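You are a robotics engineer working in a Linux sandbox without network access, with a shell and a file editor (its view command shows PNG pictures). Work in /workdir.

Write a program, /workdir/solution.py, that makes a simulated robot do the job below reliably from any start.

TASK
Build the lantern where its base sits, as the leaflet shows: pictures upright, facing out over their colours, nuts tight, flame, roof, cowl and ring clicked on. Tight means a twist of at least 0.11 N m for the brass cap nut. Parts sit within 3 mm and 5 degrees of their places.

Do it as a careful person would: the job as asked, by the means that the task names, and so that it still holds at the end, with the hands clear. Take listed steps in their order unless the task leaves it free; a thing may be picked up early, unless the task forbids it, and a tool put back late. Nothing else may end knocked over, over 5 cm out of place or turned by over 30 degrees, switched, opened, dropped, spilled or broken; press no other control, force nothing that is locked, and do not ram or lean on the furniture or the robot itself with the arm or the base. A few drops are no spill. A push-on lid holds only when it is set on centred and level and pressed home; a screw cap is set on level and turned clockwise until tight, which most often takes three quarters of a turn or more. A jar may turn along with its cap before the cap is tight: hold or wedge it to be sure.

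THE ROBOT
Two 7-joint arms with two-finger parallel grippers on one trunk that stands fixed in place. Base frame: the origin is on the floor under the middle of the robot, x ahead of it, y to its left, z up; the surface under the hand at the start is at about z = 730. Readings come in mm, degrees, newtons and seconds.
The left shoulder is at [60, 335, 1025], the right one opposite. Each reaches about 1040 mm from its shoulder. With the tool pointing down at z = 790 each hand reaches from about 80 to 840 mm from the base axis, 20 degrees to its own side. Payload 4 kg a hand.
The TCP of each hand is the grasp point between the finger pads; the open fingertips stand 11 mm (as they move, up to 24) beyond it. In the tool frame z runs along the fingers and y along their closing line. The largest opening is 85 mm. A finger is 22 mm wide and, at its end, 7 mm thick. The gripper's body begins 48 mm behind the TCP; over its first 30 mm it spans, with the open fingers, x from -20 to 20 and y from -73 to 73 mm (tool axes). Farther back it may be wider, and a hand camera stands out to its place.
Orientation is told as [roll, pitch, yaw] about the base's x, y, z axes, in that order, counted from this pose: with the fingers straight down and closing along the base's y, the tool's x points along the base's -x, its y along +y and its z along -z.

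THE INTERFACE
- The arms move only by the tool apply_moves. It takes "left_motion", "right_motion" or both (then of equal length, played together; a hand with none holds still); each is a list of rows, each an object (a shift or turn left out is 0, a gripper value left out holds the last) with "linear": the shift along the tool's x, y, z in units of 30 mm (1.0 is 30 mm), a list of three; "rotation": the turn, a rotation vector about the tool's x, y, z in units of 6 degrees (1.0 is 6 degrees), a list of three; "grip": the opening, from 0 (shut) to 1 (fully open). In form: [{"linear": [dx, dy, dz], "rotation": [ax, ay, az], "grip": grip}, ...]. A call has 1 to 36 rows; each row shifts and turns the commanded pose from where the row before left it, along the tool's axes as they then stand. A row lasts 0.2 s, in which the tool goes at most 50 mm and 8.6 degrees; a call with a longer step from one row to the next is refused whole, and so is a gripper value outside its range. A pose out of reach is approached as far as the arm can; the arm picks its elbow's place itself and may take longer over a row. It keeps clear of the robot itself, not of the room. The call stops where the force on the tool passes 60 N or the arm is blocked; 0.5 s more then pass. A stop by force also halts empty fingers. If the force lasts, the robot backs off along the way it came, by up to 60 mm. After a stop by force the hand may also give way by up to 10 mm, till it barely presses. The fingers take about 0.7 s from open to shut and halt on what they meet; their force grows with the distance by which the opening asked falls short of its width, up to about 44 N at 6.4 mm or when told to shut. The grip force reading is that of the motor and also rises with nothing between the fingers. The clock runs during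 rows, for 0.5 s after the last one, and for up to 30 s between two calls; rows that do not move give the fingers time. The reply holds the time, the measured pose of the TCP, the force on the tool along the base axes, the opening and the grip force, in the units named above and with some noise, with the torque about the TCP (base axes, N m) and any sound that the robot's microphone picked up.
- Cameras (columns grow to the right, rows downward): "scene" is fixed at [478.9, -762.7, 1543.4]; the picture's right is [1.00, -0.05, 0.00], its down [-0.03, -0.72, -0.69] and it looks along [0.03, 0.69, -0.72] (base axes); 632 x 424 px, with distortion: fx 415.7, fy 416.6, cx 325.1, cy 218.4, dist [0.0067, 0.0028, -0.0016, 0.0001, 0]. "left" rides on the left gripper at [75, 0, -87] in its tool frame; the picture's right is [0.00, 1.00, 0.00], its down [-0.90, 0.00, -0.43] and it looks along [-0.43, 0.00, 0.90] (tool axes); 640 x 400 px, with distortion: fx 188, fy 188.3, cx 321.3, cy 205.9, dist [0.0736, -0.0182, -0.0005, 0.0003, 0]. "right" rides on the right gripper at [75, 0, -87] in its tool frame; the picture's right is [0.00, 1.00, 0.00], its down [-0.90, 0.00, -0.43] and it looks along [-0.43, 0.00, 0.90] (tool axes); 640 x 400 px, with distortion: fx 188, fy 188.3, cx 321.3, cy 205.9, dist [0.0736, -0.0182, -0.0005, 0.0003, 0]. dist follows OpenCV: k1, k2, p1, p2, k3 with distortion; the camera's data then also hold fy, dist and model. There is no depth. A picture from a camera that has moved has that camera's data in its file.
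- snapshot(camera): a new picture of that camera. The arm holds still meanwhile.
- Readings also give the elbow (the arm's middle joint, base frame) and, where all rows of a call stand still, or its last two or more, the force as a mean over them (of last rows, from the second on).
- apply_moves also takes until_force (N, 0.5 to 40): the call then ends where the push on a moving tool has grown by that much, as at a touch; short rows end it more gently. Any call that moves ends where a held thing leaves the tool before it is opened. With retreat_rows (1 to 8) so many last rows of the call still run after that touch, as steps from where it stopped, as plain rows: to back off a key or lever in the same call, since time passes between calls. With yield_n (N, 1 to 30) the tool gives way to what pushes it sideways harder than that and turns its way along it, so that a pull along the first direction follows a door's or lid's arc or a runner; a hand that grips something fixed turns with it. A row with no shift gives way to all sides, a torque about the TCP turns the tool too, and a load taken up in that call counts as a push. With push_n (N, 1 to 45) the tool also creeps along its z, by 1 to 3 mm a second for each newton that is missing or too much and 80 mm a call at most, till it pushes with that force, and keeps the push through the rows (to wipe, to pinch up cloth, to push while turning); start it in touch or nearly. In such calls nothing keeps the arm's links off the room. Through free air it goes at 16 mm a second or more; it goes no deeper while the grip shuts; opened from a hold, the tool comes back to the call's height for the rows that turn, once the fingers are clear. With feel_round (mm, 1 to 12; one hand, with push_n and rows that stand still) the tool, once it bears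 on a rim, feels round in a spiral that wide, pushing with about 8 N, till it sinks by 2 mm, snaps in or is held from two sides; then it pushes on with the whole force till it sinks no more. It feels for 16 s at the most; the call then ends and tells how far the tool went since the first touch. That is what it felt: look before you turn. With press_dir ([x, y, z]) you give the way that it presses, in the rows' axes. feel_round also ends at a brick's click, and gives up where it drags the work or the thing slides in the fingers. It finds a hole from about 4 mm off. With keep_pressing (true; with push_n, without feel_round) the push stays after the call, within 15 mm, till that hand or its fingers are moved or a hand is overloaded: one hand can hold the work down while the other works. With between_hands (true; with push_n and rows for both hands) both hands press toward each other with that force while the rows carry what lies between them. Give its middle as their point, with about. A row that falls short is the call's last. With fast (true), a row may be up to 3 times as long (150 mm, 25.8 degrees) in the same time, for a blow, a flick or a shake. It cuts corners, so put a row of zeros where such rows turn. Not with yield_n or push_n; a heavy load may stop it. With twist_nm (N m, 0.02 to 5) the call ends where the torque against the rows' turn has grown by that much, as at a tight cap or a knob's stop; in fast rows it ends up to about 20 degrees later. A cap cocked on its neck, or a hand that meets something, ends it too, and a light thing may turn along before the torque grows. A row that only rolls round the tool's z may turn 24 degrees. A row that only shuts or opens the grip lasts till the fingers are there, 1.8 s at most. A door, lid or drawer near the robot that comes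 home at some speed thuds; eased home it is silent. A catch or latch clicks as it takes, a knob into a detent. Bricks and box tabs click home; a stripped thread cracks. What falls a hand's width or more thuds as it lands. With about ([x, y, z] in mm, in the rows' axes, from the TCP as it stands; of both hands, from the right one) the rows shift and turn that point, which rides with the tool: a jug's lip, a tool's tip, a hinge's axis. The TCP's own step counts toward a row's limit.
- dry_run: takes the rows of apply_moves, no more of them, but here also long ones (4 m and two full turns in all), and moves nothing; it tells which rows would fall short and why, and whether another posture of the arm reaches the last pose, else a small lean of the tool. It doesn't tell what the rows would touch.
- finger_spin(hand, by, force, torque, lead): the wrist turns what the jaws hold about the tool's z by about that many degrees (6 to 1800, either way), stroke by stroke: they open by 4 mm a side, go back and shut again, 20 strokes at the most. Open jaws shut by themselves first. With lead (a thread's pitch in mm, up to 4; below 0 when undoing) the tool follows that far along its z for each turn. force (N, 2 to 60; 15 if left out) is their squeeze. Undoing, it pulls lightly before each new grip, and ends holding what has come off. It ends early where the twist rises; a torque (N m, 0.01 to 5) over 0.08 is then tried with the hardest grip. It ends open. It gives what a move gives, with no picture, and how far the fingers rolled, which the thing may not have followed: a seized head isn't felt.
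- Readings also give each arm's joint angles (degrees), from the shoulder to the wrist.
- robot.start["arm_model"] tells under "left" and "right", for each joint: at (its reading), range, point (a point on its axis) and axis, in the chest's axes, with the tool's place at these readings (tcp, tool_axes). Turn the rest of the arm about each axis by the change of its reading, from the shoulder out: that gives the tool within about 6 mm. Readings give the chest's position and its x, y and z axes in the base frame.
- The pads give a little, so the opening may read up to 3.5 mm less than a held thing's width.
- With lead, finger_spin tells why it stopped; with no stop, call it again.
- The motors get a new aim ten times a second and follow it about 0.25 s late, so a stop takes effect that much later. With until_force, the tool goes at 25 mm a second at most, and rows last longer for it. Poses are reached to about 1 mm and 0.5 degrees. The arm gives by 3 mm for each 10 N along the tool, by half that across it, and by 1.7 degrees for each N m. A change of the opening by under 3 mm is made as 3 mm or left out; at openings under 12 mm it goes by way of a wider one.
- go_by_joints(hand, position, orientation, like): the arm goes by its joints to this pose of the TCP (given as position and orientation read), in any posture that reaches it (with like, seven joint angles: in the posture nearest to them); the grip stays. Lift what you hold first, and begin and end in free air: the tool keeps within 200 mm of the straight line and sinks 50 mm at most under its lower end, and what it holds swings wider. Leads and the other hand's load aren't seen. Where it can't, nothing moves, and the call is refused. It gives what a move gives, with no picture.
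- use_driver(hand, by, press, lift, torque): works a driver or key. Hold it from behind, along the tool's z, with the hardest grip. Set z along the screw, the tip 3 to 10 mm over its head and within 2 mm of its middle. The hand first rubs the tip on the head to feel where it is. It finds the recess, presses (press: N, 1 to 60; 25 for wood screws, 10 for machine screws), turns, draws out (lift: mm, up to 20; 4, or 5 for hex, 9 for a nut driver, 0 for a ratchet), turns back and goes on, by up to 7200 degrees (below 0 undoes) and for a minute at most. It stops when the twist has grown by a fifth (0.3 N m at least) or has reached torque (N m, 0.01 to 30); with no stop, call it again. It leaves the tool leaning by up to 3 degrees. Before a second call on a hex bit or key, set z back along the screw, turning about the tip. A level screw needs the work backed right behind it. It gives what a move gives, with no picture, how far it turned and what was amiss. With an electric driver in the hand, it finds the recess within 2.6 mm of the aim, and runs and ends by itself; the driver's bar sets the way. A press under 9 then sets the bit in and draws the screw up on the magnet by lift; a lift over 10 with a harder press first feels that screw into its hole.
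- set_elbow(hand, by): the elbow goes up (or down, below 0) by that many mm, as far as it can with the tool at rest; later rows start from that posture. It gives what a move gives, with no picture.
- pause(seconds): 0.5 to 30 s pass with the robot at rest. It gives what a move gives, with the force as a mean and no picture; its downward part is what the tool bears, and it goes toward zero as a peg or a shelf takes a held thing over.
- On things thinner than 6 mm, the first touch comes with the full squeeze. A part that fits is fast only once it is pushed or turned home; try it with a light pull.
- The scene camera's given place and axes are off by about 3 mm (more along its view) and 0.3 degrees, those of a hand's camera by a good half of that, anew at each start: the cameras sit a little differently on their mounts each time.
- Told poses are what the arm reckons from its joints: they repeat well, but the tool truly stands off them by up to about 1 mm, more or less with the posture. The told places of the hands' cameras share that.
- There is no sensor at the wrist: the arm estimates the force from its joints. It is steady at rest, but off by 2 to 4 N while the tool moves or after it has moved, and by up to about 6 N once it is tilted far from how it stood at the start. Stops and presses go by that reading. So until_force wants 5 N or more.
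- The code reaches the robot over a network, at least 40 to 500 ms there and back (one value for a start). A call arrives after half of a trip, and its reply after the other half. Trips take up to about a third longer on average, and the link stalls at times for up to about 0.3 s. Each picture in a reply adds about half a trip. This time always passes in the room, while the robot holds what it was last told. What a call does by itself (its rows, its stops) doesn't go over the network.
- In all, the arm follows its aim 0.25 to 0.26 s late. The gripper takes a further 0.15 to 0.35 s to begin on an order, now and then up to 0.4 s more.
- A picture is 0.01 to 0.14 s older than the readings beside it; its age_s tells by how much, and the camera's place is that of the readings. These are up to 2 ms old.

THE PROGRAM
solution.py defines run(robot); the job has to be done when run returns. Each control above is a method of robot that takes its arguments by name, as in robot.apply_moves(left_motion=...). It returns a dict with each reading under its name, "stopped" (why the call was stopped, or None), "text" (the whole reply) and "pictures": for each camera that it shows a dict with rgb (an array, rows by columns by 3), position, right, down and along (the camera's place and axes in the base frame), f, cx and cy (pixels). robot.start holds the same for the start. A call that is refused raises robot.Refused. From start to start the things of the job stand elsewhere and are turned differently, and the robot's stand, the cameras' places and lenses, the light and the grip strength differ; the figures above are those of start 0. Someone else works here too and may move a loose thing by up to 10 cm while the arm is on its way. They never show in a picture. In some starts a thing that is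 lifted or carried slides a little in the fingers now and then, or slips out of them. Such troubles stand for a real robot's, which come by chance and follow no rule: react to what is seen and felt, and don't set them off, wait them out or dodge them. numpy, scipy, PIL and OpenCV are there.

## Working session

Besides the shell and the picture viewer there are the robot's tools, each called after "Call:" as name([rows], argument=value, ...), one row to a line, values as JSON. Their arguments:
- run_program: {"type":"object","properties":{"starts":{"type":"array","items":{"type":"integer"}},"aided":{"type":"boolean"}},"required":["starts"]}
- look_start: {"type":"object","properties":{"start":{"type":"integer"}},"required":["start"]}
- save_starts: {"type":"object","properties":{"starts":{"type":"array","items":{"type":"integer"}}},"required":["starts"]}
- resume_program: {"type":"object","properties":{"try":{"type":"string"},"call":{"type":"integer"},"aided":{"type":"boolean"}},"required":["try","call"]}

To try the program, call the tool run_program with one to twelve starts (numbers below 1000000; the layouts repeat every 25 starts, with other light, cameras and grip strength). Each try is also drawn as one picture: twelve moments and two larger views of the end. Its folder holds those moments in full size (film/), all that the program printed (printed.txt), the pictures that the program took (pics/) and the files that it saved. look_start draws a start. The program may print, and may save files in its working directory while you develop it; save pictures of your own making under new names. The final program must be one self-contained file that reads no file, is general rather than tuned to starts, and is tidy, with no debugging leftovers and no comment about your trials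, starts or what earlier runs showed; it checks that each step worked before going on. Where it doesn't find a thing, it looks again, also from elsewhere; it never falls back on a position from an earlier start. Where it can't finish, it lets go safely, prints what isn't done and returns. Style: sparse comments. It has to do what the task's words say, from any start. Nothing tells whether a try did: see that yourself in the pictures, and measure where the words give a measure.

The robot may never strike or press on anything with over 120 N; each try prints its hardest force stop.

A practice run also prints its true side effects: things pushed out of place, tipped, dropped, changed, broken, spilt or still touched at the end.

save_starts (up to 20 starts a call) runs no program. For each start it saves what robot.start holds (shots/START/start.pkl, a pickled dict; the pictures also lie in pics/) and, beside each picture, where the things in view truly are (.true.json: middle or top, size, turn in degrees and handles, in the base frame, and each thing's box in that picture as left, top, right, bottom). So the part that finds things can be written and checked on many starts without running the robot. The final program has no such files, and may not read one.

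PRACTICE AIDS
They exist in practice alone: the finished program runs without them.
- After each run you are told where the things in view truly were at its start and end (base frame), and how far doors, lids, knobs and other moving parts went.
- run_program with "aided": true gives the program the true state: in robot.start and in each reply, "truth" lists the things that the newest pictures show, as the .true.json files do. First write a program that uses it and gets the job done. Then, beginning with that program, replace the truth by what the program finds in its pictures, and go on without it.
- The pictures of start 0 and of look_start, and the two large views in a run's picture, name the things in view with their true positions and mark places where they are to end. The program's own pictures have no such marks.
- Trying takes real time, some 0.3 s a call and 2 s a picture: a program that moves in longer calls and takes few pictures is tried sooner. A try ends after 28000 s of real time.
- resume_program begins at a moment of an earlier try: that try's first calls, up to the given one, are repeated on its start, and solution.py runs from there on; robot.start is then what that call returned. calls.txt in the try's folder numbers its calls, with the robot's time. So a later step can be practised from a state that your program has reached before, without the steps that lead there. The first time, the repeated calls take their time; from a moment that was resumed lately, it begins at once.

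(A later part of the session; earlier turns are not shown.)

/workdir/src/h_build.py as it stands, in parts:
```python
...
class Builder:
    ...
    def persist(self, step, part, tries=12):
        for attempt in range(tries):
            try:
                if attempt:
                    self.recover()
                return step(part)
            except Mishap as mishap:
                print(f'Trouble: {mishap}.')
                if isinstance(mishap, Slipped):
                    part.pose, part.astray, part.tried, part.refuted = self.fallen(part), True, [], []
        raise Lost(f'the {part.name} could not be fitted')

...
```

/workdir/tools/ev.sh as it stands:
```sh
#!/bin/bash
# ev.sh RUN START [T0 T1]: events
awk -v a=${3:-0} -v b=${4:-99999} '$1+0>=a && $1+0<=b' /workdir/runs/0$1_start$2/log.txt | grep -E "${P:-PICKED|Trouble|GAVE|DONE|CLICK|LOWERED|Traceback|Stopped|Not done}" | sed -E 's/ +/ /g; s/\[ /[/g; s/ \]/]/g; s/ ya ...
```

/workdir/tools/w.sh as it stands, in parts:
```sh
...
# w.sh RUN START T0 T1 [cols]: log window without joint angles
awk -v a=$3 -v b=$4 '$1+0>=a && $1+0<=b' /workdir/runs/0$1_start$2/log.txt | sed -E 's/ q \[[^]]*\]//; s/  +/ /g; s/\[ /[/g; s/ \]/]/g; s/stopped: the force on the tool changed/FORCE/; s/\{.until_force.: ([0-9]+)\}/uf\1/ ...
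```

Call:
run_program(starts=[800,810,805,809,822,801,823,807,819,812,815,824], aided=true)

```text
start 800: the program ran to its end; ended at 2262 s after 1295 calls; force stops 0; side effects: none; picture: runs/029_start800/film.png
truly, at the start (base frame, mm): candle cup middle [473.0, -390.0, 750.0], turned 27.0 degrees; candle body middle [605.0, -315.0, 759.0], turned 180.0 degrees; battery middle [612.0, -425.0, 743.0], turned 1.0 degrees; grooved post middle [760.0, 310.0, 802.0], turned -90.0 degrees; grooved post middle [760.0, 250.0, 802.0], turned -90.0 degrees; grooved post middle [760.0, 190.0, 802.0], turned -90.0 degrees; grooved post middle [760.0, 130.0, 802.0], turned -90.0 degrees; leaf panel middle [665.0, 280.0, 797.0], turned -90.0 degrees; sun panel middle [560.0, 165.0, 797.0], turned -90.0 degrees; wave panel middle [560.0, 280.0, 797.0], turned -90.0 degrees; flower panel middle [665.0, 165.0, 797.0], turned -90.0 degrees; top frame middle [715.0, -310.0, 755.0], turned -90.0 degrees; flame top middle [500.0, -310.0, 758.0], turned 18.0 degrees; brass cap nut middle [821.0, 60.0, 740.0], turned -74.0 degrees; brass cap nut middle [515.0, 256.0, 749.0], turned -169.0 degrees; brass cap nut middle [473.0, 157.0, 749.0], turned 22.0 degrees
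truly, at the end (base frame, mm): grooved post middle [605.0, 31.0, 814.0], turned -89.0 degrees; grooved post middle [605.0, -79.0, 814.0], turned -179.0 degrees; grooved post middle [715.0, 31.0, 814.0], turned -90.0 degrees; leaf panel middle [605.0, -24.0, 817.0], turned -90.0 degrees; sun panel middle [661.0, -78.0, 817.0], turned 0.0 degrees; flower panel middle [660.0, 32.0, 817.0], turned -180.0 degrees; top frame middle [661.0, -23.0, 881.0], turned -90.0 degrees; brass cap nut middle [605.0, -79.0, 900.0], turned 56.0 degrees; brass cap nut middle [715.0, 31.0, 900.0], turned -99.0 degrees; brass cap nut middle [715.0, -79.0, 900.0], turned -1.0 degrees; brass cap nut middle [605.0, 31.0, 900.0], turned -16.0 degrees; lantern roof middle [661.0, -23.0, 913.0], turned -170.0 degrees; chimney cowl middle [661.0, -23.0, 953.0], turned -152.0 degrees; carrying ring middle [661.0, -23.0, 986.0], turned -90.0 degrees; box of coloured card middle [495.0, -830.0, 769.0], turned 180.0 degrees; stapler arm middle [248.0, -850.0, 798.0], turned to -0.0 degrees (shut 0.0, open 9.0)
truly, parts that move: stapler arm turns from 0 (shut) to 9 (open) degrees: -0 at the start, -0 to -0 on the way, -0 at the end

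start 810: the program ran to its end; ended at 2222 s after 1231 calls; force stops 0; side effects: none; picture: runs/029_start810/film.png
truly, at the start (base frame, mm): candle cup middle [529.0, -228.0, 750.0], turned 3.0 degrees; candle body middle [606.0, -356.0, 759.0], turned -155.0 degrees; battery middle [585.0, -487.0, 755.0], turned 155.0 degrees; grooved post middle [760.0, 310.0, 802.0], turned -90.0 degrees; grooved post middle [760.0, 250.0, 802.0], turned -90.0 degrees; grooved post middle [760.0, 190.0, 802.0], turned -90.0 degrees; grooved post middle [760.0, 130.0, 802.0], turned -90.0 degrees; leaf panel middle [665.0, 280.0, 797.0], turned -90.0 degrees; sun panel middle [560.0, 165.0, 797.0], turned -90.0 degrees; wave panel middle [560.0, 280.0, 797.0], turned -90.0 degrees; flower panel middle [665.0, 165.0, 797.0], turned -90.0 degrees; top frame middle [715.0, -310.0, 755.0], turned -90.0 degrees; flame top middle [469.0, -263.0, 758.0], turned -11.0 degrees; brass cap nut middle [500.0, -25.0, 749.0], turned 86.0 degrees; brass cap nut middle [837.0, 118.0, 740.0], turned 178.0 degrees; brass cap nut middle [445.0, 132.0, 740.0], turned 161.0 degrees
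truly, at the end (base frame, mm): grooved post middle [605.0, 30.0, 814.0], turned -90.0 degrees; grooved post middle [606.0, -80.0, 814.0], turned -180.0 degrees; grooved post middle [716.0, 30.0, 814.0], turned -90.0 degrees; leaf panel middle [606.0, -25.0, 817.0], turned -90.0 degrees; sun panel middle [661.0, -79.0, 817.0], turned 0.0 degrees; flower panel middle [661.0, 29.0, 817.0], turned 180.0 degrees; top frame middle [661.0, -24.0, 881.0], turned -90.0 degrees; brass cap nut middle [606.0, -80.0, 900.0], turned 72.0 degrees; brass cap nut middle [716.0, -80.0, 900.0], turned 125.0 degrees; brass cap nut middle [606.0, 30.0, 900.0], turned 160.0 degrees; brass cap nut middle [716.0, 30.0, 900.0], turned -125.0 degrees; lantern roof middle [661.0, -24.0, 913.0], turned -170.0 degrees; chimney cowl middle [661.0, -24.0, 953.0], turned -6.0 degrees; carrying ring middle [661.0, -24.0, 986.0], turned -90.0 degrees; box of coloured card middle [495.0, -830.0, 769.0], turned 180.0 degrees; stapler arm middle [248.0, -850.0, 798.0], turned to -0.0 degrees (shut 0.0, open 9.0)
truly, parts that move: stapler arm turns from 0 (shut) to 9 (open) degrees: -0 at the start, -0 to -0 on the way, -0 at the end

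start 805: the program ran to its end; ended at 2502 s after 1359 calls; force stops 0; side effects: none; picture: runs/029_start805/film.png
truly, at the start (base frame, mm): candle cup middle [627.0, -89.0, 750.0], turned -179.0 degrees; candle body middle [606.0, -411.0, 750.0], turned -41.0 degrees; battery middle [583.0, -332.0, 764.0], turned 110.0 degrees; grooved post middle [760.0, 360.0, 802.0], turned -90.0 degrees; grooved post middle [760.0, 300.0, 802.0], turned -90.0 degrees; grooved post middle [760.0, 240.0, 802.0], turned -90.0 degrees; grooved post middle [760.0, 180.0, 802.0], turned -90.0 degrees; leaf panel middle [665.0, 330.0, 797.0], turned -90.0 degrees; sun panel middle [560.0, 215.0, 797.0], turned -90.0 degrees; wave panel middle [560.0, 330.0, 797.0], turned -90.0 degrees; flower panel middle [665.0, 215.0, 797.0], turned -90.0 degrees; top frame middle [715.0, -260.0, 755.0], turned -90.0 degrees; flame top middle [475.0, -324.0, 758.0], turned -50.0 degrees; brass cap nut middle [468.0, 180.0, 749.0], turned -35.0 degrees; brass cap nut middle [516.0, 149.0, 749.0], turned 77.0 degrees; brass cap nut middle [483.0, 330.0, 749.0], turned 25.0 degrees
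truly, at the end (base frame, mm): grooved post middle [605.0, 79.0, 814.0], turned -90.0 degrees; grooved post middle [605.0, -31.0, 814.0], turned -180.0 degrees; grooved post middle [716.0, 79.0, 814.0], turned -90.0 degrees; leaf panel middle [605.0, 24.0, 817.0], turned -90.0 degrees; flower panel middle [661.0, 78.0, 817.0], turned 180.0 degrees; top frame middle [660.0, 24.0, 881.0], turned -89.0 degrees; brass cap nut middle [715.0, 79.0, 900.0], turned 32.0 degrees; brass cap nut middle [606.0, -31.0, 900.0], turned -25.0 degrees; brass cap nut middle [716.0, -31.0, 900.0], turned 91.0 degrees; brass cap nut middle [605.0, 79.0, 900.0], turned -73.0 degrees; lantern roof middle [660.0, 24.0, 913.0], turned -169.0 degrees; chimney cowl middle [660.0, 24.0, 953.0], turned 29.0 degrees; carrying ring middle [660.0, 24.0, 986.0], turned -91.0 degrees; box of coloured card middle [495.0, -780.0, 769.0], turned 180.0 degrees; stapler arm middle [248.0, -800.0, 798.0], turned to -0.0 degrees (shut 0.0, open 9.0); stapler middle [250.0, -800.0, 773.0], turned -172.0 degrees
truly, parts that move: stapler arm turns from 0 (shut) to 9 (open) degrees: -0 at the start, -0 to -0 on the way, -0 at the end

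start 809: the program ran to its end; ended at 2297 s after 1270 calls; force stops 0; side effects: none; picture: runs/029_start809/film.png
truly, at the start (base frame, mm): candle cup middle [786.0, 44.0, 750.0], turned 140.0 degrees; candle body middle [599.0, -407.0, 750.0], turned -49.0 degrees; battery middle [663.0, -386.0, 755.0], turned 168.0 degrees; grooved post middle [760.0, 360.0, 802.0], turned -90.0 degrees; grooved post middle [760.0, 300.0, 802.0], turned -90.0 degrees; grooved post middle [760.0, 240.0, 802.0], turned -90.0 degrees; grooved post middle [760.0, 180.0, 802.0], turned -90.0 degrees; leaf panel middle [665.0, 330.0, 797.0], turned -90.0 degrees; sun panel middle [560.0, 215.0, 797.0], turned -90.0 degrees; wave panel middle [560.0, 330.0, 797.0], turned -90.0 degrees; flower panel middle [665.0, 215.0, 797.0], turned -90.0 degrees; top frame middle [715.0, -260.0, 755.0], turned -90.0 degrees; flame top middle [471.0, 28.0, 758.0], turned 61.0 degrees; brass cap nut middle [518.0, 377.0, 749.0], turned 91.0 degrees; brass cap nut middle [439.0, 231.0, 740.0], turned -72.0 degrees; brass cap nut middle [660.0, -75.0, 749.0], turned 99.0 degrees
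truly, at the end (base frame, mm): grooved post middle [606.0, 79.0, 814.0], turned -90.0 degrees; grooved post middle [606.0, -31.0, 814.0], turned 179.0 degrees; top frame middle [660.0, 23.0, 881.0], turned -91.0 degrees; brass cap nut middle [605.0, -31.0, 900.0], turned -122.0 degrees; brass cap nut middle [715.0, -32.0, 900.0], turned -165.0 degrees; lantern roof middle [660.0, 23.0, 913.0], turned -169.0 degrees; chimney cowl middle [660.0, 23.0, 953.0], turned 64.0 degrees; carrying ring middle [660.0, 23.0, 986.0], turned 90.0 degrees; box of coloured card middle [495.0, -780.0, 769.0], turned 180.0 degrees; stapler arm middle [248.0, -800.0, 798.0], turned to -0.0 degrees (shut 0.0, open 9.0); stapler middle [250.0, -800.0, 773.0], turned -172.0 degrees
truly, parts that move: stapler arm turns from 0 (shut) to 9 (open) degrees: -0 at the start, -0 to -0 on the way, -0 at the end

start 822: the program ran to its end; ended at 2348 s after 1291 calls; force stops 0; side effects: none; picture: runs/029_start822/film.png
truly, at the start (base frame, mm): candle cup middle [604.0, -104.0, 750.0], turned 75.0 degrees; candle body middle [582.0, -235.0, 759.0], turned 164.0 degrees; battery middle [565.0, -339.0, 755.0], turned 89.0 degrees; grooved post middle [760.0, 410.0, 802.0], turned -90.0 degrees; grooved post middle [760.0, 350.0, 802.0], turned -90.0 degrees; grooved post middle [760.0, 290.0, 802.0], turned -90.0 degrees; grooved post middle [760.0, 230.0, 802.0], turned -90.0 degrees; leaf panel middle [665.0, 380.0, 797.0], turned -90.0 degrees; sun panel middle [560.0, 265.0, 797.0], turned -90.0 degrees; wave panel middle [560.0, 380.0, 797.0], turned -90.0 degrees; flower panel middle [665.0, 265.0, 797.0], turned -90.0 degrees; top frame middle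 [715.0, -210.0, 755.0], turned -90.0 degrees; flame top middle [510.0, -143.0, 758.0], turned -71.0 degrees; brass cap nut middle [503.0, -28.0, 749.0], turned 27.0 degrees; brass cap nut middle [447.0, -61.0, 743.0], turned 39.0 degrees; brass cap nut middle [780.0, 66.0, 749.0], turned -110.0 degrees
truly, at the end (base frame, mm): grooved post middle [606.0, 130.0, 814.0], turned -90.0 degrees; grooved post middle [606.0, 19.0, 814.0], turned -90.0 degrees; grooved post middle [716.0, 130.0, 814.0], turned -90.0 degrees; grooved post middle [716.0, 20.0, 814.0], turned -90.0 degrees; leaf panel middle [606.0, 75.0, 817.0], turned -90.0 degrees; sun panel middle [661.0, 20.0, 817.0], turned 0.0 degrees; flower panel middle [660.0, 130.0, 817.0], turned -180.0 degrees; top frame middle [661.0, 75.0, 881.0], turned -90.0 degrees; brass cap nut middle [716.0, 130.0, 900.0], turned 47.0 degrees; brass cap nut middle [606.0, 130.0, 900.0], turned -44.0 degrees; brass cap nut middle [716.0, 20.0, 900.0], turned -111.0 degrees; brass cap nut middle [606.0, 20.0, 900.0], turned 121.0 degrees; lantern roof middle [661.0, 75.0, 913.0], turned -159.0 degrees; chimney cowl middle [661.0, 75.0, 953.0], turned -176.0 degrees; carrying ring middle [661.0, 75.0, 986.0], turned 90.0 degrees; box of coloured card middle [495.0, -730.0, 769.0], turned 180.0 degrees

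start 801: the program ran to its end; ended at 2192 s after 1217 calls; force stops 0; side effects: none; picture: runs/029_start801/film.png
truly, at the start (base frame, mm): candle cup middle [582.0, -347.0, 750.0], turned -84.0 degrees; candle body middle [732.0, -551.0, 750.0], turned 51.0 degrees; battery middle [536.0, -528.0, 743.0], turned 3.0 degrees; grooved post middle [760.0, 210.0, 802.0], turned -90.0 degrees; grooved post middle [760.0, 150.0, 802.0], turned -90.0 degrees; grooved post middle [760.0, 90.0, 802.0], turned -90.0 degrees; grooved post middle [760.0, 30.0, 802.0], turned -90.0 degrees; leaf panel middle [665.0, 180.0, 797.0], turned -90.0 degrees; sun panel middle [560.0, 65.0, 797.0], turned -90.0 degrees; wave panel middle [560.0, 180.0, 797.0], turned -90.0 degrees; flower panel middle [665.0, 65.0, 797.0], turned -90.0 degrees; top frame middle [715.0, -410.0, 755.0], turned -90.0 degrees; flame top middle [487.0, -393.0, 758.0], turned -98.0 degrees; brass cap nut middle [529.0, 153.0, 749.0], turned 117.0 degrees; brass cap nut middle [762.0, -159.0, 749.0], turned 170.0 degrees; brass cap nut middle [479.0, -150.0, 749.0], turned -6.0 degrees
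truly, at the end (base frame, mm): grooved post middle [605.0, -69.0, 814.0], turned 179.0 degrees; grooved post middle [604.0, -179.0, 814.0], turned -91.0 degrees; grooved post middle [714.0, -181.0, 814.0], turned -91.0 degrees; leaf panel middle [605.0, -124.0, 817.0], turned -91.0 degrees; sun panel middle [660.0, -180.0, 817.0], turned -1.0 degrees; top frame middle [660.0, -125.0, 881.0], turned -91.0 degrees; brass cap nut middle [605.0, -70.0, 900.0], turned -170.0 degrees; brass cap nut middle [714.0, -180.0, 900.0], turned -177.0 degrees; brass cap nut middle [604.0, -180.0, 900.0], turned -15.0 degrees; brass cap nut middle [715.0, -70.0, 900.0], turned 121.0 degrees; lantern roof middle [660.0, -125.0, 913.0], turned -169.0 degrees; chimney cowl middle [660.0, -125.0, 953.0], turned -166.0 degrees; carrying ring middle [660.0, -125.0, 986.0], turned 90.0 degrees

start 823: the program ran to its end; ended at 2077 s after 1122 calls; force stops 0; side effects: none; picture: runs/029_start823/film.png
truly, at the start (base frame, mm): candle cup middle [469.0, -405.0, 750.0], turned 75.0 degrees; candle body middle [684.0, -551.0, 750.0], turned 70.0 degrees; battery middle [592.0, -462.0, 764.0], turned -20.0 degrees; grooved post middle [760.0, 210.0, 802.0], turned -90.0 degrees; grooved post middle [760.0, 150.0, 802.0], turned -90.0 degrees; grooved post middle [760.0, 90.0, 802.0], turned -90.0 degrees; grooved post middle [760.0, 30.0, 802.0], turned -90.0 degrees; leaf panel middle [665.0, 180.0, 797.0], turned -90.0 degrees; sun panel middle [560.0, 65.0, 797.0], turned -90.0 degrees; wave panel middle [560.0, 180.0, 797.0], turned -90.0 degrees; flower panel middle [665.0, 65.0, 797.0], turned -90.0 degrees; top frame middle [715.0, -410.0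, 755.0], turned -90.0 degrees; flame top middle [643.0, -244.0, 758.0], turned -101.0 degrees; brass cap nut middle [555.0, -239.0, 749.0], turned 167.0 degrees; brass cap nut middle [483.0, -307.0, 749.0], turned 86.0 degrees; brass cap nut middle [488.0, -14.0, 749.0], turned -35.0 degrees
truly, at the end (base frame, mm): grooved post middle [606.0, -70.0, 814.0], turned 180.0 degrees; grooved post middle [606.0, -179.0, 814.0], turned -90.0 degrees; leaf panel middle [606.0, -124.0, 817.0], turned -90.0 degrees; sun panel middle [660.0, -179.0, 817.0], turned 0.0 degrees; top frame middle [660.0, -124.0, 881.0], turned -90.0 degrees; brass cap nut middle [715.0, -70.0, 900.0], turned 118.0 degrees; brass cap nut middle [715.0, -180.0, 900.0], turned 18.0 degrees; brass cap nut middle [605.0, -180.0, 900.0], turned -57.0 degrees; brass cap nut middle [605.0, -70.0, 900.0], turned 120.0 degrees; lantern roof middle [660.0, -124.0, 913.0], turned -168.0 degrees; chimney cowl middle [660.0, -124.0, 953.0], turned 149.0 degrees; carrying ring middle [660.0, -124.0, 986.0], turned 90.0 degrees

start 807: the program ran to its end; ended at 1991 s after 1198 calls; force stops 0; side effects: none; picture: runs/029_start807/film.png
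truly, at the start (base frame, mm): candle cup middle [562.0, -296.0, 750.0], turned -87.0 degrees; candle body middle [665.0, -474.0, 750.0], turned 22.0 degrees; battery middle [649.0, -532.0, 755.0], turned -110.0 degrees; grooved post middle [760.0, 260.0, 802.0], turned -90.0 degrees; grooved post middle [760.0, 200.0, 802.0], turned -90.0 degrees; grooved post middle [760.0, 140.0, 802.0], turned -90.0 degrees; grooved post middle [760.0, 80.0, 802.0], turned -90.0 degrees; leaf panel middle [665.0, 230.0, 797.0], turned -90.0 degrees; sun panel middle [560.0, 115.0, 797.0], turned -90.0 degrees; wave panel middle [560.0, 230.0, 797.0], turned -90.0 degrees; flower panel middle [665.0, 115.0, 797.0], turned -90.0 degrees; top frame middle [715.0, -360.0, 755.0], turned -90.0 degrees; flame top middle [484.0, -222.0, 758.0], turned 38.0 degrees; brass cap nut middle [499.0, -99.0, 749.0], turned 106.0 degrees; brass cap nut middle [633.0, 85.0, 749.0], turned 27.0 degrees; brass cap nut middle [442.0, 175.0, 740.0], turned 92.0 degrees
truly, at the end (base frame, mm): grooved post middle [606.0, -19.0, 814.0], turned -91.0 degrees; grooved post middle [606.0, -130.0, 814.0], turned 179.0 degrees; grooved post middle [715.0, -20.0, 814.0], turned -89.0 degrees; leaf panel middle [606.0, -74.0, 817.0], turned -90.0 degrees; sun panel middle [661.0, -129.0, 817.0], turned 0.0 degrees; flower panel middle [660.0, -20.0, 817.0], turned 180.0 degrees; top frame middle [661.0, -73.0, 881.0], turned -90.0 degrees; brass cap nut middle [606.0, -130.0, 900.0], turned 101.0 degrees; brass cap nut middle [716.0, -20.0, 900.0], turned 1.0 degrees; brass cap nut middle [606.0, -20.0, 900.0], turned 52.0 degrees; brass cap nut middle [716.0, -130.0, 900.0], turned -179.0 degrees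; lantern roof middle [661.0, -73.0, 913.0], turned -167.0 degrees; chimney cowl middle [661.0, -73.0, 953.0], turned -170.0 degrees; carrying ring middle [661.0, -73.0, 986.0], turned 90.0 degrees; box of coloured card middle [495.0, -880.0, 769.0], turned -180.0 degrees

start 819: the program ran to its end; ended at 2527 s after 1243 calls; force stops 0; side effects: none; picture: runs/029_start819/film.png
truly, at the start (base frame, mm): candle cup middle [574.0, -55.0, 750.0], turned -135.0 degrees; candle body middle [604.0, -268.0, 759.0], turned 93.0 degrees; battery middle [650.0, -402.0, 755.0], turned 146.0 degrees; grooved post middle [760.0, 410.0, 802.0], turned -90.0 degrees; grooved post middle [760.0, 350.0, 802.0], turned -90.0 degrees; grooved post middle [760.0, 290.0, 802.0], turned -90.0 degrees; grooved post middle [760.0, 230.0, 802.0], turned -90.0 degrees; leaf panel middle [665.0, 380.0, 797.0], turned -90.0 degrees; sun panel middle [560.0, 265.0, 797.0], turned -90.0 degrees; wave panel middle [560.0, 380.0, 797.0], turned -90.0 degrees; flower panel middle [665.0, 265.0, 797.0], turned -90.0 degrees; top frame middle [715.0, -210.0, 755.0], turned -90.0 degrees; flame top middle [480.0, -264.0, 758.0], turned -6.0 degrees; brass cap nut middle [504.0, 363.0, 749.0], turned 54.0 degrees; brass cap nut middle [610.0, 193.0, 749.0], turned -143.0 degrees; brass cap nut middle [485.0, -102.0, 749.0], turned -32.0 degrees
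truly, at the end (base frame, mm): grooved post middle [605.0, 19.0, 814.0], turned -90.0 degrees; grooved post middle [715.0, 19.0, 814.0], turned -90.0 degrees; sun panel middle [661.0, 20.0, 817.0], turned 0.0 degrees; top frame middle [660.0, 75.0, 881.0], turned -90.0 degrees; brass cap nut middle [605.0, 130.0, 900.0], turned 36.0 degrees; brass cap nut middle [715.0, 130.0, 900.0], turned -124.0 degrees; brass cap nut middle [715.0, 20.0, 900.0], turned 28.0 degrees; brass cap nut middle [605.0, 20.0, 900.0], turned 175.0 degrees; lantern roof middle [660.0, 75.0, 913.0], turned -168.0 degrees; chimney cowl middle [660.0, 75.0, 953.0], turned 124.0 degrees; carrying ring middle [660.0, 75.0, 986.0], turned 91.0 degrees; box of coloured card middle [495.0, -730.0, 769.0], turned -180.0 degrees; stapler arm middle [249.0, -750.0, 798.0], turned to -0.0 degrees (shut 0.0, open 9.0); stapler middle [250.0, -750.0, 773.0], turned -172.0 degrees
truly, parts that move: stapler arm turns from 0 (shut) to 9 (open) degrees: -0 at the start, -0 to -0 on the way, -0 at the end

start 812: the program ran to its end; ended at 2280 s after 1187 calls; force stops 0; side effects: none; picture: runs/029_start812/film.png
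truly, at the start (base frame, mm): candle cup middle [465.0, -190.0, 750.0], turned -55.0 degrees; candle body middle [596.0, -464.0, 750.0], turned -152.0 degrees; battery middle [562.0, -431.0, 743.0], turned -1.0 degrees; grooved post middle [760.0, 310.0, 802.0], turned -90.0 degrees; grooved post middle [760.0, 250.0, 802.0], turned -90.0 degrees; grooved post middle [760.0, 190.0, 802.0], turned -90.0 degrees; grooved post middle [760.0, 130.0, 802.0], turned -90.0 degrees; leaf panel middle [665.0, 280.0, 797.0], turned -90.0 degrees; sun panel middle [560.0, 165.0, 797.0], turned -90.0 degrees; wave panel middle [560.0, 280.0, 797.0], turned -90.0 degrees; flower panel middle [665.0, 165.0, 797.0], turned -90.0 degrees; top frame middle [715.0, -310.0, 755.0], turned -90.0 degrees; flame top middle [535.0, -254.0, 758.0], turned 94.0 degrees; brass cap nut middle [756.0, 75.0, 749.0], turned 176.0 degrees; brass cap nut middle [444.0, -314.0, 740.0], turned -58.0 degrees; brass cap nut middle [520.0, -115.0, 749.0], turned -28.0 degrees
truly, at the end (base frame, mm): grooved post middle [605.0, 30.0, 814.0], turned -90.0 degrees; grooved post middle [606.0, -80.0, 814.0], turned 179.0 degrees; grooved post middle [716.0, -80.0, 814.0], turned -89.0 degrees; leaf panel middle [606.0, -25.0, 817.0], turned -90.0 degrees; sun panel middle [661.0, -80.0, 817.0], turned 0.0 degrees; top frame middle [661.0, -24.0, 881.0], turned -90.0 degrees; brass cap nut middle [606.0, -80.0, 900.0], turned 175.0 degrees; brass cap nut middle [606.0, 30.0, 900.0], turned 145.0 degrees; brass cap nut middle [716.0, 30.0, 900.0], turned 29.0 degrees; brass cap nut middle [716.0, -80.0, 900.0], turned -169.0 degrees; lantern roof middle [661.0, -24.0, 913.0], turned -168.0 degrees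; chimney cowl middle [661.0, -24.0, 953.0], turned -31.0 degrees; carrying ring middle [661.0, -24.0, 986.0], turned 90.0 degrees; box of coloured card middle [495.0, -830.0, 769.0], turned 180.0 degrees; stapler arm middle [248.0, -850.0, 798.0], turned to -0.0 degrees (shut 0.0, open 9.0)
truly, parts that move: stapler arm turns from 0 (shut) to 9 (open) degrees: -0 at the start, -0 to -0 on the way, -0 at the end

start 815: the program ran to its end; ended at 1984 s after 1185 calls; force stops 0; side effects: none; picture: runs/029_start815/film.png
truly, at the start (base frame, mm): candle cup middle [479.0, -229.0, 750.0], turned -76.0 degrees; candle body middle [508.0, -461.0, 750.0], turned -114.0 degrees; battery middle [515.0, -344.0, 764.0], turned -55.0 degrees; grooved post middle [760.0, 310.0, 802.0], turned -90.0 degrees; grooved post middle [760.0, 250.0, 802.0], turned -90.0 degrees; grooved post middle [760.0, 190.0, 802.0], turned -90.0 degrees; grooved post middle [760.0, 130.0, 802.0], turned -90.0 degrees; leaf panel middle [665.0, 280.0, 797.0], turned -90.0 degrees; sun panel middle [560.0, 165.0, 797.0], turned -90.0 degrees; wave panel middle [560.0, 280.0, 797.0], turned -90.0 degrees; flower panel middle [665.0, 165.0, 797.0], turned -90.0 degrees; top frame middle [715.0, -310.0, 755.0], turned -90.0 degrees; flame top middle [482.0, -153.0, 758.0], turned 36.0 degrees; brass cap nut middle [524.0, 306.0, 749.0], turned -86.0 degrees; brass cap nut middle [641.0, -180.0, 749.0], turned 166.0 degrees; brass cap nut middle [522.0, 256.0, 749.0], turned -158.0 degrees
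truly, at the end (base frame, mm): grooved post middle [606.0, 30.0, 814.0], turned -90.0 degrees; grooved post middle [606.0, -80.0, 814.0], turned 180.0 degrees; grooved post middle [716.0, 31.0, 814.0], turned -90.0 degrees; leaf panel middle [607.0, -24.0, 817.0], turned -90.0 degrees; sun panel middle [661.0, -79.0, 817.0], turned 0.0 degrees; top frame middle [660.0, -24.0, 881.0], turned -89.0 degrees; brass cap nut middle [606.0, -80.0, 900.0], turned -11.0 degrees; brass cap nut middle [716.0, -80.0, 900.0], turned -153.0 degrees; brass cap nut middle [716.0, 30.0, 900.0], turned -64.0 degrees; brass cap nut middle [606.0, 30.0, 900.0], turned 77.0 degrees; lantern roof middle [660.0, -24.0, 913.0], turned -170.0 degrees; chimney cowl middle [660.0, -24.0, 953.0], turned -166.0 degrees; carrying ring middle [660.0, -24.0, 986.0], turned -90.0 degrees; box of coloured card middle [495.0, -830.0, 769.0], turned 180.0 degrees; stapler arm middle [248.0, -850.0, 798.0], turned to -0.0 degrees (shut 0.0, open 9.0)
truly, parts that move: stapler arm turns from 0 (shut) to 9 (open) degrees: -0 at the start, -0 to -0 on the way, -0 at the end

start 824: the program ran to its end; ended at 2681 s after 1281 calls; force stops 0; side effects: none; picture: runs/029_start824/film.png
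truly, at the start (base frame, mm): candle cup middle [486.0, -392.0, 750.0], turned 102.0 degrees; candle body middle [671.0, -434.0, 750.0], turned 152.0 degrees; battery middle [533.0, -330.0, 764.0], turned -46.0 degrees; grooved post middle [760.0, 310.0, 802.0], turned -90.0 degrees; grooved post middle [760.0, 250.0, 802.0], turned -90.0 degrees; grooved post middle [760.0, 190.0, 802.0], turned -90.0 degrees; grooved post middle [760.0, 130.0, 802.0], turned -90.0 degrees; leaf panel middle [665.0, 280.0, 797.0], turned -90.0 degrees; sun panel middle [560.0, 165.0, 797.0], turned -90.0 degrees; wave panel middle [560.0, 280.0, 797.0], turned -90.0 degrees; flower panel middle [665.0, 165.0, 797.0], turned -90.0 degrees; top frame middle [715.0, -310.0, 755.0], turned -90.0 degrees; flame top middle [527.0, -96.0, 758.0], turned -165.0 degrees; brass cap nut middle [494.0, 204.0, 749.0], turned 167.0 degrees; brass cap nut middle [762.0, -46.0, 749.0], turned -143.0 degrees; brass cap nut middle [562.0, -48.0, 749.0], turned 99.0 degrees
truly, at the end (base frame, mm): grooved post middle [606.0, 31.0, 814.0], turned -90.0 degrees; grooved post middle [605.0, -80.0, 814.0], turned 178.0 degrees; grooved post middle [716.0, 29.0, 814.0], turned -91.0 degrees; leaf panel middle [606.0, -24.0, 817.0], turned -90.0 degrees; sun panel middle [660.0, -80.0, 817.0], turned 0.0 degrees; flower panel middle [660.0, 30.0, 817.0], turned 179.0 degrees; top frame middle [659.0, -24.0, 881.0], turned -91.0 degrees; brass cap nut middle [606.0, 30.0, 900.0], turned 160.0 degrees; brass cap nut middle [714.0, -81.0, 900.0], turned -118.0 degrees; brass cap nut middle [716.0, 29.0, 900.0], turned 157.0 degrees; brass cap nut middle [604.0, -80.0, 900.0], turned -41.0 degrees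; lantern roof middle [659.0, -24.0, 913.0], turned -167.0 degrees; chimney cowl middle [659.0, -24.0, 953.0], turned -161.0 degrees; carrying ring middle [659.0, -24.0, 986.0], turned 90.0 degrees; box of coloured card middle [495.0, -830.0, 769.0], turned 180.0 degrees; stapler arm middle [248.0, -850.0, 798.0], turned to -0.0 degrees (shut 0.0, open 9.0)
truly, parts that move: stapler arm turns from 0 (shut) to 9 (open) degrees: -0 at the start, -0 to -0 on the way, -0 at the end
```

```bash
cd /workdir; cp -r src old/src_029; for s in 800 810 805 809 822 801 823 807 819 812 815 824; do echo -n "== $s: "; P='Trouble|GAVE|LOWERED|SHORT.*park|UNFOLDED.*insert|MOVED' C=90 tools/ev.sh 29 $s | awk '!/LOWERED/ || /proud (1?[0-9][0-9]|[4-9])\./' | sed -E 's/ T \[.*//; s/LOWERED //; s/proud //; s/Trouble: //; s/ panel//' | awk '{$1=int($1); printf "%s; ", $0}'; echo; done; cat runs/029_start*/log.txt | grep -c LOWERED
```

```text
== 800: 204 the candle cup slipped out.; 640 SHORT left install/press/grip_seated/park/move 24 14, 15, 16, 17, 18, 19, 20, 21, 2; 640 SHORT left install/press/grip_seated/park/move 4 r arm; short by 242.0 mm and 0.0 d; 640 SHORT left install/press/grip_seated/park/move 11 er arm; short by 11.0 mm and 2.0; 640 the left hand has no clear way.; 789 post 132.9; 983 TEST put back.; 1013 flower 22.0; 1018 flower 21.7; 1042 flower 20.6; 1657 MOVED brass cap nut [599.0, -306.0, 752.0] [598.0, -301.0, 749.0] 0 install/set_asi; 
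== 810: 1055 TEST put back.; 1160 sun 118.3; 1403 MOVED brass cap nut [515.0, -349.0, 750.0] [511.0, -348.0, 749.0] 87 install/set_as; 2020 the fingers missed the ring.; 
== 805: 167 MOVED candle cup [627.0, -89.0, 750.0] [598.0, -97.0, 750.0] 0 install/locate/inspe; 443 battery 34.8; 954 flower 118.3; 980 flower 118.2; 1067 TEST put back.; 1176 wave 117.5; 1604 MOVED brass cap nut [517.0, 149.0, 793.0] [524.0, 166.0, 749.0] 87 install/insert/m; 1604 the cap nut slipped out.; 1802 MOVED brass cap nut [448.0, -174.0, 789.0] [544.0, -9.0, 749.0] 90 install/insert/m; 1802 the cap nut slipped out.; 2182 UNFOLDED left install/insert/sight/post_helper/park; 2323 the ring slipped out.; 
== 809: 289 MOVED battery [663.0, -386.0, 755.0] [651.0, -459.0, 755.0] 0 install/pick/move; 1039 TEST put back.; 1146 wave 118.2; 1311 leaf 118.4; 2041 the ring slipped out.; 2108 the robot refused a move: it found no way there; nothing moved.; 2113 the ring slipped out.; 
== 822: 719 post 132.9; 1135 TEST put back.; 1166 sun 21.2; 1170 sun 20.5; 1453 the cap nut slipped out.; 2036 the robot refused a move: it found no way there; nothing moved.; 2087 the left arm was held up.; 2224 the ring is not seen in its seat.; 
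== 801: 571 the robot refused a move: it found no way there; nothing moved.; 1152 TEST put back.; 
== 823: 234 MOVED candle body [684.0, -551.0, 750.0] [620.0, -560.0, 750.0] 0 install/locate/in; 247 MOVED candle body [620.0, -560.0, 750.0] [616.0, -572.0, 750.0] 0 install/locate/in; 283 the robot refused a move: it found no way there; nothing moved.; 1174 TEST put back.; 
== 807: 198 MOVED candle cup [562.0, -296.0, 777.0] [563.0, -296.0, 750.0] 0 install/insert/mov; 198 the candle cup slipped out.; 434 battery 35.7; 1082 TEST put back.; 1796 the ring slipped out.; 
== 819: 489 MOVED battery [650.0, -402.0, 755.0] [678.0, -423.0, 746.0] 87 install/pick/lift; 489 the battery slipped out.; 493 MOVED battery [678.0, -423.0, 746.0] [676.0, -421.0, 743.0] 90 recover/park/move; 1190 flower 118.0; 1439 TEST put back.; 2279 the fingers missed the ring.; 2325 the fingers missed the ring.; 
== 812: 1011 TEST put back.; 1119 flower 118.4; 
== 815: 571 flame top 4.6; 590 flame top 4.3; 1110 TEST put back.; 1203 leaf 117.7; 
== 824: 533 battery 34.9; 868 post 133.3; 1050 post 147.2; 1125 TEST put back.; 1160 flower 21.1; 1342 the wave is not seen in its seat.; 1446 sun 118.6; 1714 cap nut 5.2; 2420 the fingers missed the ring.; 
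284
```

```bash
cd /workdir && f(){ echo "== $1"; awk -v a=$2 -v b=$3 '$1+0>=a && $1+0<=b' runs/029_start$1/log.txt | grep -v " look" | sed -E 's/ +/ /g; s/M \[[^]]*\]//; s/F \[[^]]*\]//; s/stopped in row.*/STOP/; s/\{.until_force.: /uf/' | cut -c1-${4:-170}; }; f 809 2098 2114 230; f 822 2025 2100 230; f 801 560 600; f 823 275 310 230
```

```text
== 809
2098.9 l pick 2 [ 517.8 -103.6 760.8] [ -0.9 64.2 164. ]   g 59.2 0.1 q [ 60 64 -3 111 -49 -62 6]
2100.0 l pick 2 [ 517.8 -103.7 759.4] [ -0.9 64.2 164. ]   g 59.2 0.1 q [ 60 64 -3 110 -49 -63 6]
2101.1 l pick 2 [ 517.6 -103.6 758.4] [ -0.9 64.2 164. ]   g 59.2 0.0 q [ 60 65 -3 110 -49 -63 6]
2103.1 l pick 1 [ 517.7 -104. 758.7] [ -1. 64.8 163.8]   g 39.9 45.5 q [ 61 65 -2 110 -49 -63 6]
2104.8 l lift 5 [ 517. -103.3 803.3] [ -1.2 64.6 163.6]   g 39.9 45.3 q [ 61 58 -2 113 -51 -60 10]
2104.8 PICKED ring left cost 4.4 width 40.4 open 58.4 lean 64->36 
2104.8 SHORT left install/set_aside/put_down/move 24 16, 17, 18, 19, 20, 21, 22, 23, 24 (row 15: joint 7 at its end (1 is at the shoulder); short by 3.0 mm and 1.0 degrees; another posture of the arm reaches the last pose) real 13
2108.3 l move 11 [ 516.3 -104.4 1069.8] [ -1.2 64.6 163.6]   g 39.9 45.5 q [ 62 24 -1 107 -83 -42 56]
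2108.3 Trouble: the robot refused a move: it found no way there; nothing moved.
2110.2 l lift 5 [ 516.5 -103.4 1114.9] [ -1.1 64.6 163.8]   g 39.9 45.8 q [ 61 20 -2 104 -92 -42 68]
2113.0 l move 13 [ 516.8 -103.7 838.7] [ -1.1 64.6 163.8]   g 20.8 1.9 q [ 61 53 -2 114 -53 -57 13] heard: thud STOP
2113.0 Trouble: the ring slipped out.
== 822
2025.4 r pick 5 uf7} [438.3 64. 756.4] [ 3. 54.8 -176.9]   g 58.4 0.1 q [ 93 62 30 112 -88 -28 11]
2026.7 r pick 2 [438.2 63.8 754.6] [ 3. 54.8 -177. ]   g 58.4 0.1 q [ 93 63 30 112 -87 -28 10]
2027.8 r pick 2 [438.1 63.7 753.6] [ 3. 54.8 -177. ]   g 58.4 0.0 q [ 93 63 30 112 -87 -28 10]
2029.0 r pick 2 [438.1 63.6 751.5] [ 3. 54.8 -177. ]   g 58.4 0.0 q [ 93 63 30 112 -87 -28 10]
2031.0 r pick 1 [437.6 64. 752.7] [ 2.1 55.1 -177.5]   g 39.6 46.7 q [ 93 63 30 112 -86 -28 8]
2032.7 r lift 5 [437.3 63.3 796.6] [ 2.2 55. -177.5]   g 39.6 46.8 q [ 93 57 30 114 -90 -28 17]
2032.7 PICKED ring right cost 3.7 width 40.4 open 58.4 lean 55->54 
2032.7 SHORT right install/set_aside/put_down/move 24 uld fall short: row 19, 20, 21, 22 (row 19: joint 7 at its end (1 is at the shoulder); short by 10.0 mm and 5.0 degrees; another posture of the arm reaches the last pose) real 
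2036.3 r move 12 [ 437.5 63.4 1070. ] [ 2.3 55. -177.4]   g 39.2 44.8 q [ 88 21 21 103 -120 -52 75]
2036.3 Trouble: the robot refused a move: it found no way there; nothing moved.
2038.3 r lift 5 [ 437.7 63.6 1115.8] [ 2.2 55. -177.5]   g 39.2 44.5 q [ 87 18 19 98 -124 -57 83]
2041.8 r move 13 [437.3 63.7 795.1] [ 2.3 55. -177.4]   g 39.2 44.4 q [ 91 56 27 114 -89 -31 17]
2044.2 r put_down 8 uf7} [437.5 63.7 757.8] [ 2.3 55. -177.4]   g 39.2 44.1 q [ 91 62 27 112 -86 -31 10]
2045.9 r put_down 5 uf7} [437.8 63.7 753.3] [ 2.3 55. -177.4]   g 39.2 44.2 q [ 91 62 27 112 -85 -31 9]
2046.8 r put_down 1 [437.6 63.7 754.4] [ 2.3 55. -177.4]   g 39.2 44.4 q [ 91 62 27 112 -85 -31 9]
2048.2 r release 1 [437.7 63.8 754.5] [ 2.2 55. -177.4]   g 50.4 0.1 q [ 91 62 27 112 -85 -31 9]
2049.9 r release 5 [437. 64.6 799.5] [ 2.2 55. -177.5]   g 50.8 0.0 q [ 91 55 27 114 -90 -31 18]
2055.2 r move 22 [ 450.8 -525.9 1000.4] [ 0. 0. 180.]   g 50.4 0.1 q [ 16 30 66 92 -28 76 54]
2059.9 l inspect 18 [438.8 61.9 787.1] [ 0.2 -20.1 -179.9]   g 85.2 0.1 q [ 55 59 50 84 -47 80 6]
2065.7 l inspect 22 [460.2 74.1 786.5] [ -0.1 -19.7 60.1]   g 85.2 0.0 q [ 68 50 38 98 -13 44 89]
2068.3 l inspect 6 [488.6 123.1 788.5] [-0.2 0.4 59.8]   g 85.2 0.1 q [ 39 42 21 100 -22 42 114]
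2068.3 recognise ring [214, 215, 216] [453.7 63.7 746.5] score 0.53 [453.9 60.2 743.6] tilt 112 cpu 2
2068.3 recognise ring [214, 215, 216] [453.9 60.2 743.6] score 0.66 [454.5 61.2 743.1] tilt 114 cpu 5
2068.3 LOCATED ring [454.5 61.2 743.1] cpu 7 
2085.0 l move 36 [447.2 63.1 802.1] [ 35.5 -23.6 -59.4]   g 58.0 0.1 q [ 96 56 59 131 -144 15 -48]
2087.0 l move 8 [445.3 59.5 802. ] [ 31.5 -32.7 -47.1]   g 58.0 0.0 q [ 96 56 55 132 -169 13 -39] left hand out of reach, approached as far as the arm can: row 3 (row 3: the arm would meet the robot's body; short by 2.0 mm and 7.0
2087.0 Trouble: the left arm was held up.
2093.7 l move 26 [449.2 525.8 999. ] [ 0.2 -0.3 -179.9]   g 58.0 0.1 q [ 10 26 54 92 -22 74 48]
2098.6 l inspect 19 [439.5 60.9 782.2] [ -0.1 -20.1 179.9]   g 85.2 0.0 q [ 50 56 38 83 -39 75 0]
== 801
 560.6 r lift 5 [ 486.2 -402.1 819.9] [ 22. -25. -15.2]   g 37.6 45.3 q [-59 41 -42 130 52 -2 146]
 560.6 PICKED flame top right cost 4.1 width 38 open 56 lean 33->63 TRUE-est [-0.3 0.3 0.1] tilt 90/89.7 yaw -95.0
 560.6 SHORT right install/set_aside/put_down/move 30 would fall short: row 10, 12, 27 (row 10: joint 4, 7 at its end (1 is at the shoulder); short by 6.0 mm and 4.0 degr
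 568.9 r move 36 [ 485.8 -401.9 1019.5] [-20.2 -26.6 68.3]   g 37.6 44.9 q [-44 8 -17 114 -36 45 -66]
 571.7 r move 11 [ 485.4 -402.2 1070.3] [ 22.2 -25. -15. ]   g 37.6 44.4 q [ -38 4 -9 108 -34 55 -145]
 571.7 Trouble: the robot refused a move: it found no way there; nothing moved.
 573.5 r lift 5 [ 485.2 -402.3 1116.2] [ 22.2 -25. -15. ]   g 37.6 44.7 q [ -38 2 -9 101 -31 62 -150]
 581.5 r move 36 [ 486.1 -401.4 877.8] [ 31.3 12. -80.6]   g 37.6 45.0 q [-66 34 -51 127 -4 9 124]
 584.4 r move 11 [ 486.2 -401.2 817.2] [ 22.2 -25.1 -15.4]   g 37.6 44.9 q [-59 41 -42 130 38 -2 160]
 586.6 r put_down 8 uf7} [ 486.5 -401.2 779. ] [ 22.3 -25.1 -15.4]   g 37.6 45.2 q [-49 44 -28 131 48 -13 152]
 588.2 r put_down 5 uf7} [ 486.7 -400.9 774.4] [ 22.3 -25.1 -15.4]   g 37.6 44.8 q [-48 44 -26 131 48 -14 152]
 589.2 r put_down 1 [ 486.5 -399.5 774.5] [ 22.3 -25.1 -15.4]   g 37.6 45.0 q [-48 44 -26 131 48 -14 152]
 590.4 r release 1 [ 486.4 -400.3 775.6] [ 22.2 -25.1 -15.4]   g 48.3 0.0 q [-48 44 -26 131 48 -14 152]
 592.0 r release 5 [ 485. -415.2 817.2] [ 22.2 -25.1 -15.4]   g 48.3 0.1 q [-62 42 -44 129 54 0 147]
 598.4 r move 28 [ 452. -523.9 1000.1] [ -0.2 0.3 179.9]   g 48.3 0.0 q [-41 21 -20 90 7 70 19]
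== 823
 283.2 l move 34 [ 450.6 526.3 1001.7] [ -0.3 -0.4 -179.7]   g 85.1 0.1 q [ 21 41 86 92 139 -86 -113]
 283.2 Trouble: the robot refused a move: it found no way there; nothing moved.
 294.8 l unfold go_by_joints [450.9 525.3 999.6] [ -0.2 0.1 -179.8]   g 85.1 0.0 q [-25 20 2 91 0 69 27]
 294.8 UNFOLDED left recover/park
 297.8 r inspect 10 [ 614. -571.2 845.8] [ 0. -0.3 179.9]   g 85.1 0.0 q [-32 52 -19 65 16 66 13]
 303.1 r inspect 20 [ 578.9 -633.1 884.2] [ 0.2 -19.8 59.8]   g 85.1 0.0 q [-41 50 -1 63 -20 72 -73]
```

```bash
cd /workdir && f(){ echo "== $1"; awk -v a=$2 -v b=$3 '$1+0>=a && $1+0<=b' runs/029_start$1/log.txt | grep -E "LOCATED|recogn| pick |fit RING|PICKED|Trouble|MOVED" | sed -E 's/ +/ /g; s/M \[[^]]*\]//; s/q \[[^]]*\]//; s/stopped in row.*/STOP/; s/\{.until_force.: /uf/' | cut -c1-${4:-130}; }; f 810 1985 2022; f 819 2250 2375; f 824 2390 2422
```

```text
== 810
1999.3 recognise ring [197, 198, 199] [526.7 77.4 744.5] score 0.67 [526.3 77.8 745.8] tilt 100 cpu 1
1999.3 LOCATED ring [526.3 77.8 745.8] cpu 2 
2008.7 fit RING [200] sup 0.56 d [-0.1 0.2 -0. ] rot [-0. -0.1 -0.1] -> [506.1 60.8 750.5] t100.0@41 off
2010.1 l pick 2 [535.9 88.8 790.9] [ 0.5 -36.9 -140.2] F [-1.5 1.6 0.3]  g 58.5 0.1 
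2011.8 l pick 5 uf7} [536.6 86.6 766.9] [ 1.4 -37.4 -140.2] F [-0.8 1.1 0.8]  g 58.5 0.0 
2012.9 l pick 2 [536.7 88. 765.6] [ 1.3 -37.4 -140.1] F [-1. 1. 1.7]  g 58.5 0.0 
2014.0 l pick 2 [535.9 87.4 763.4] [ 1.3 -37.4 -140.1] F [-2.1 0.7 2.1]  g 58.5 0.0 
2015.1 l pick 2 [537.1 87.4 762.4] [ 1.3 -37.4 -140.1] F [-2.1 1.3 1.3]  g 58.5 0.0 
2017.0 l pick 1 [537.9 88.2 764.5] [ 1.6 -37.1 -140.4] F [-1.9 4.9 4.9]  g 4.4 39.1 
2019.1 l pick 1 [537.9 87.9 764.8] [ 1.5 -37. -140.4] F [-2.7 2.3 1. ]  g 58.8 0.0 
2020.6 l pick 4 [536.7 87.8 807.8] [ 1.6 -37. -140.3] F [-1.1 1.8 1.7]  g 58.8 0.1 
2020.6 Trouble: the fingers missed the ring.
== 819
2253.5 recognise ring [201, 202, 203] [514.6 72.9 747.6] score 0.69 [515.4 73.1 746.3] tilt 101 cpu 1
2253.5 LOCATED ring [515.4 73.1 746.3] cpu 2 
2266.0 fit RING [204] sup 0.62 d [-0.2 -0.4 -0. ] rot [ 0. -0. 0.3] -> [527.1 96.3 751.5] t101.0@-116 off
2267.9 r pick 2 [511.1 60.2 791.6] [ -1.1 47.1 -117.6] F [-1.4 0.7 1.1]  g 58.5 0.2 
2269.9 r pick 6 uf7} [509.5 59.4 765.8] [ -1.2 47.1 -117.2] F [-0.9 0.5 0.5]  g 58.5 0.1 
2271.2 r pick 2 [508.4 58.9 763.5] [ -1.2 47.1 -117.2] F [-0.7 0.9 0. ]  g 58.5 0.0 
2272.4 r pick 2 [508.5 59.1 762.7] [ -1.2 47.1 -117.2] F [-1.1 1. 0.2]  g 58.5 0.0 
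2273.7 r pick 2 [508.4 59.1 761.5] [ -1.2 47.1 -117.2] F [-1.3 1.2 0.7]  g 58.5 0.0 
2276.1 r pick 1 [510.7 58.5 763.3] [ -0.8 47.3 -116.7] F [-0.6 0.7 1.6]  g 4.4 36.8  STOP
2277.7 r pick 1 [510.6 58.8 763.5] [ -0.8 47.3 -116.7] F [-1.3 1.4 1.6]  g 58.8 0.0 
2279.2 r pick 3 [509.5 59.2 806.1] [ -0.8 47.2 -117.3] F [-1. 0.7 0.9]  g 58.8 0.0 
2279.2 Trouble: the fingers missed the ring.
2305.9 recognise ring [205, 206, 207] [515.3 72.7 746.3] score 0.66 [535.7 60.5 746.4] tilt 101 cpu 1
2305.9 LOCATED ring [535.7 60.5 746.4] cpu 2 
2312.6 fit RING [208] sup 0.41 d [ 0.2 -0.2 -0.1] rot [-0.1 0. 0. ] -> [554.7 79. 751.5] t100.9@-135 off
2314.4 l pick 2 [527.7 50. 790.9] [ -1.1 -38.3 45.4] F [ 1.4 -0.2 0.4]  g 59.2 0.1 
2316.4 l pick 5 uf7} [526.9 52.7 766.1] [ -0.8 -37.8 45.2] F [ 1.4 -0.1 0.7]  g 58.8 0.1 
2317.7 l pick 2 [527.3 51.7 765.3] [ -0.8 -37.8 45.2] F [1.7 0.6 0.6]  g 58.8 0.1 
2319.0 l pick 2 [527.3 51.7 764.4] [ -0.8 -37.8 45.2] F [ 2.1 -0.2 -0.1]  g 58.8 0.1 
2320.2 l pick 2 [527.2 51.9 762.8] [ -0.8 -37.8 45.2] F [1.4 0.1 0. ]  g 59.2 0.1 
2322.6 l pick 1 [527.3 51.6 765.1] [ -0.8 -37.8 45.2] F [ 1.4 -0.5 3.1]  g 6.0 38.5 
2324.2 l pick 1 [527. 52.2 762.7] [ -0.6 -37.6 45.1] F [0.3 0.7 0.7]  g 58.5 0.1 
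2325.9 l pick 4 [526.8 53. 808.1] [ -0.7 -37.6 45.2] F [ 1.9 0.1 -0.9]  g 58.5 0.1 
2325.9 Trouble: the fingers missed the ring.
2367.1 recognise ring [209, 210, 211] [535.9 60.3 746.4] score 0.63 [521.5 74.2 745.4] tilt 100 cpu 1
2367.1 LOCATED ring [521.5 74.2 745.4] cpu 2 
2374.1 fit RING [212] sup 0.48 d [ 0.7 -0.4 -0. ] rot [ 0. 0. -1.] -> [547.3 82.5 750.2] t100.3@-162 off
== 824
2397.3 recognise ring [210, 211, 212] [ 550.9 -357.5 744.6] score 0.75 [ 551.8 -357.1 746.6] tilt 101 cpu 1
2397.3 LOCATED ring [ 551.8 -357.1 746.6] cpu 11 
2406.9 fit RING [213] sup 0.58 d [ 0.4 -1.1 -0. ] rot [ 0. 0. -0.3] -> [ 534.2 -338.8 751.6] t100.8@-47 off
2408.9 r pick 2 [ 557.7 -368. 791.1] [ -2.4 -37.7 133.5] F [ 0.7 0.7 -0.2]  g 58.5 0.0 
2410.8 r pick 5 uf7} [ 559.5 -367.7 767.4] [ -2.3 -37.8 133.8] F [ 1.2 0.4 -0.9]  g 58.5 0.0 
2412.1 r pick 2 [ 559.6 -367.6 766.2] [ -2.3 -37.7 133.8] F [1.6 0.4 0.2]  g 58.5 0.1 
2413.4 r pick 2 [ 560.2 -367.8 763.9] [ -2.3 -37.8 133.8] F [0.7 0.3 0.3]  g 58.5 0.1 
2414.7 r pick 2 [ 560.1 -367.6 763. ] [ -2.3 -37.7 133.8] F [1.1 1.3 0.9]  g 58.5 0.0 
2417.4 r pick 1 [ 561.1 -368.4 764.6] [ -1.8 -37.8 133.4] F [ 1. 0.1 -0.4]  g 0.0 35.5  STOP
2419.3 r pick 1 [ 561.2 -368.3 764.8] [ -1.8 -37.8 133.5] F [ 0.9 1.1 -0.8]  g 58.8 0.1 
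2420.8 r pick 3 [ 558.8 -367. 808.2] [ -1.9 -37.7 133.5] F [ 1.2 -0.5 -1.4]  g 58.8 0.0 
2420.8 Trouble: the fingers missed the ring.
```

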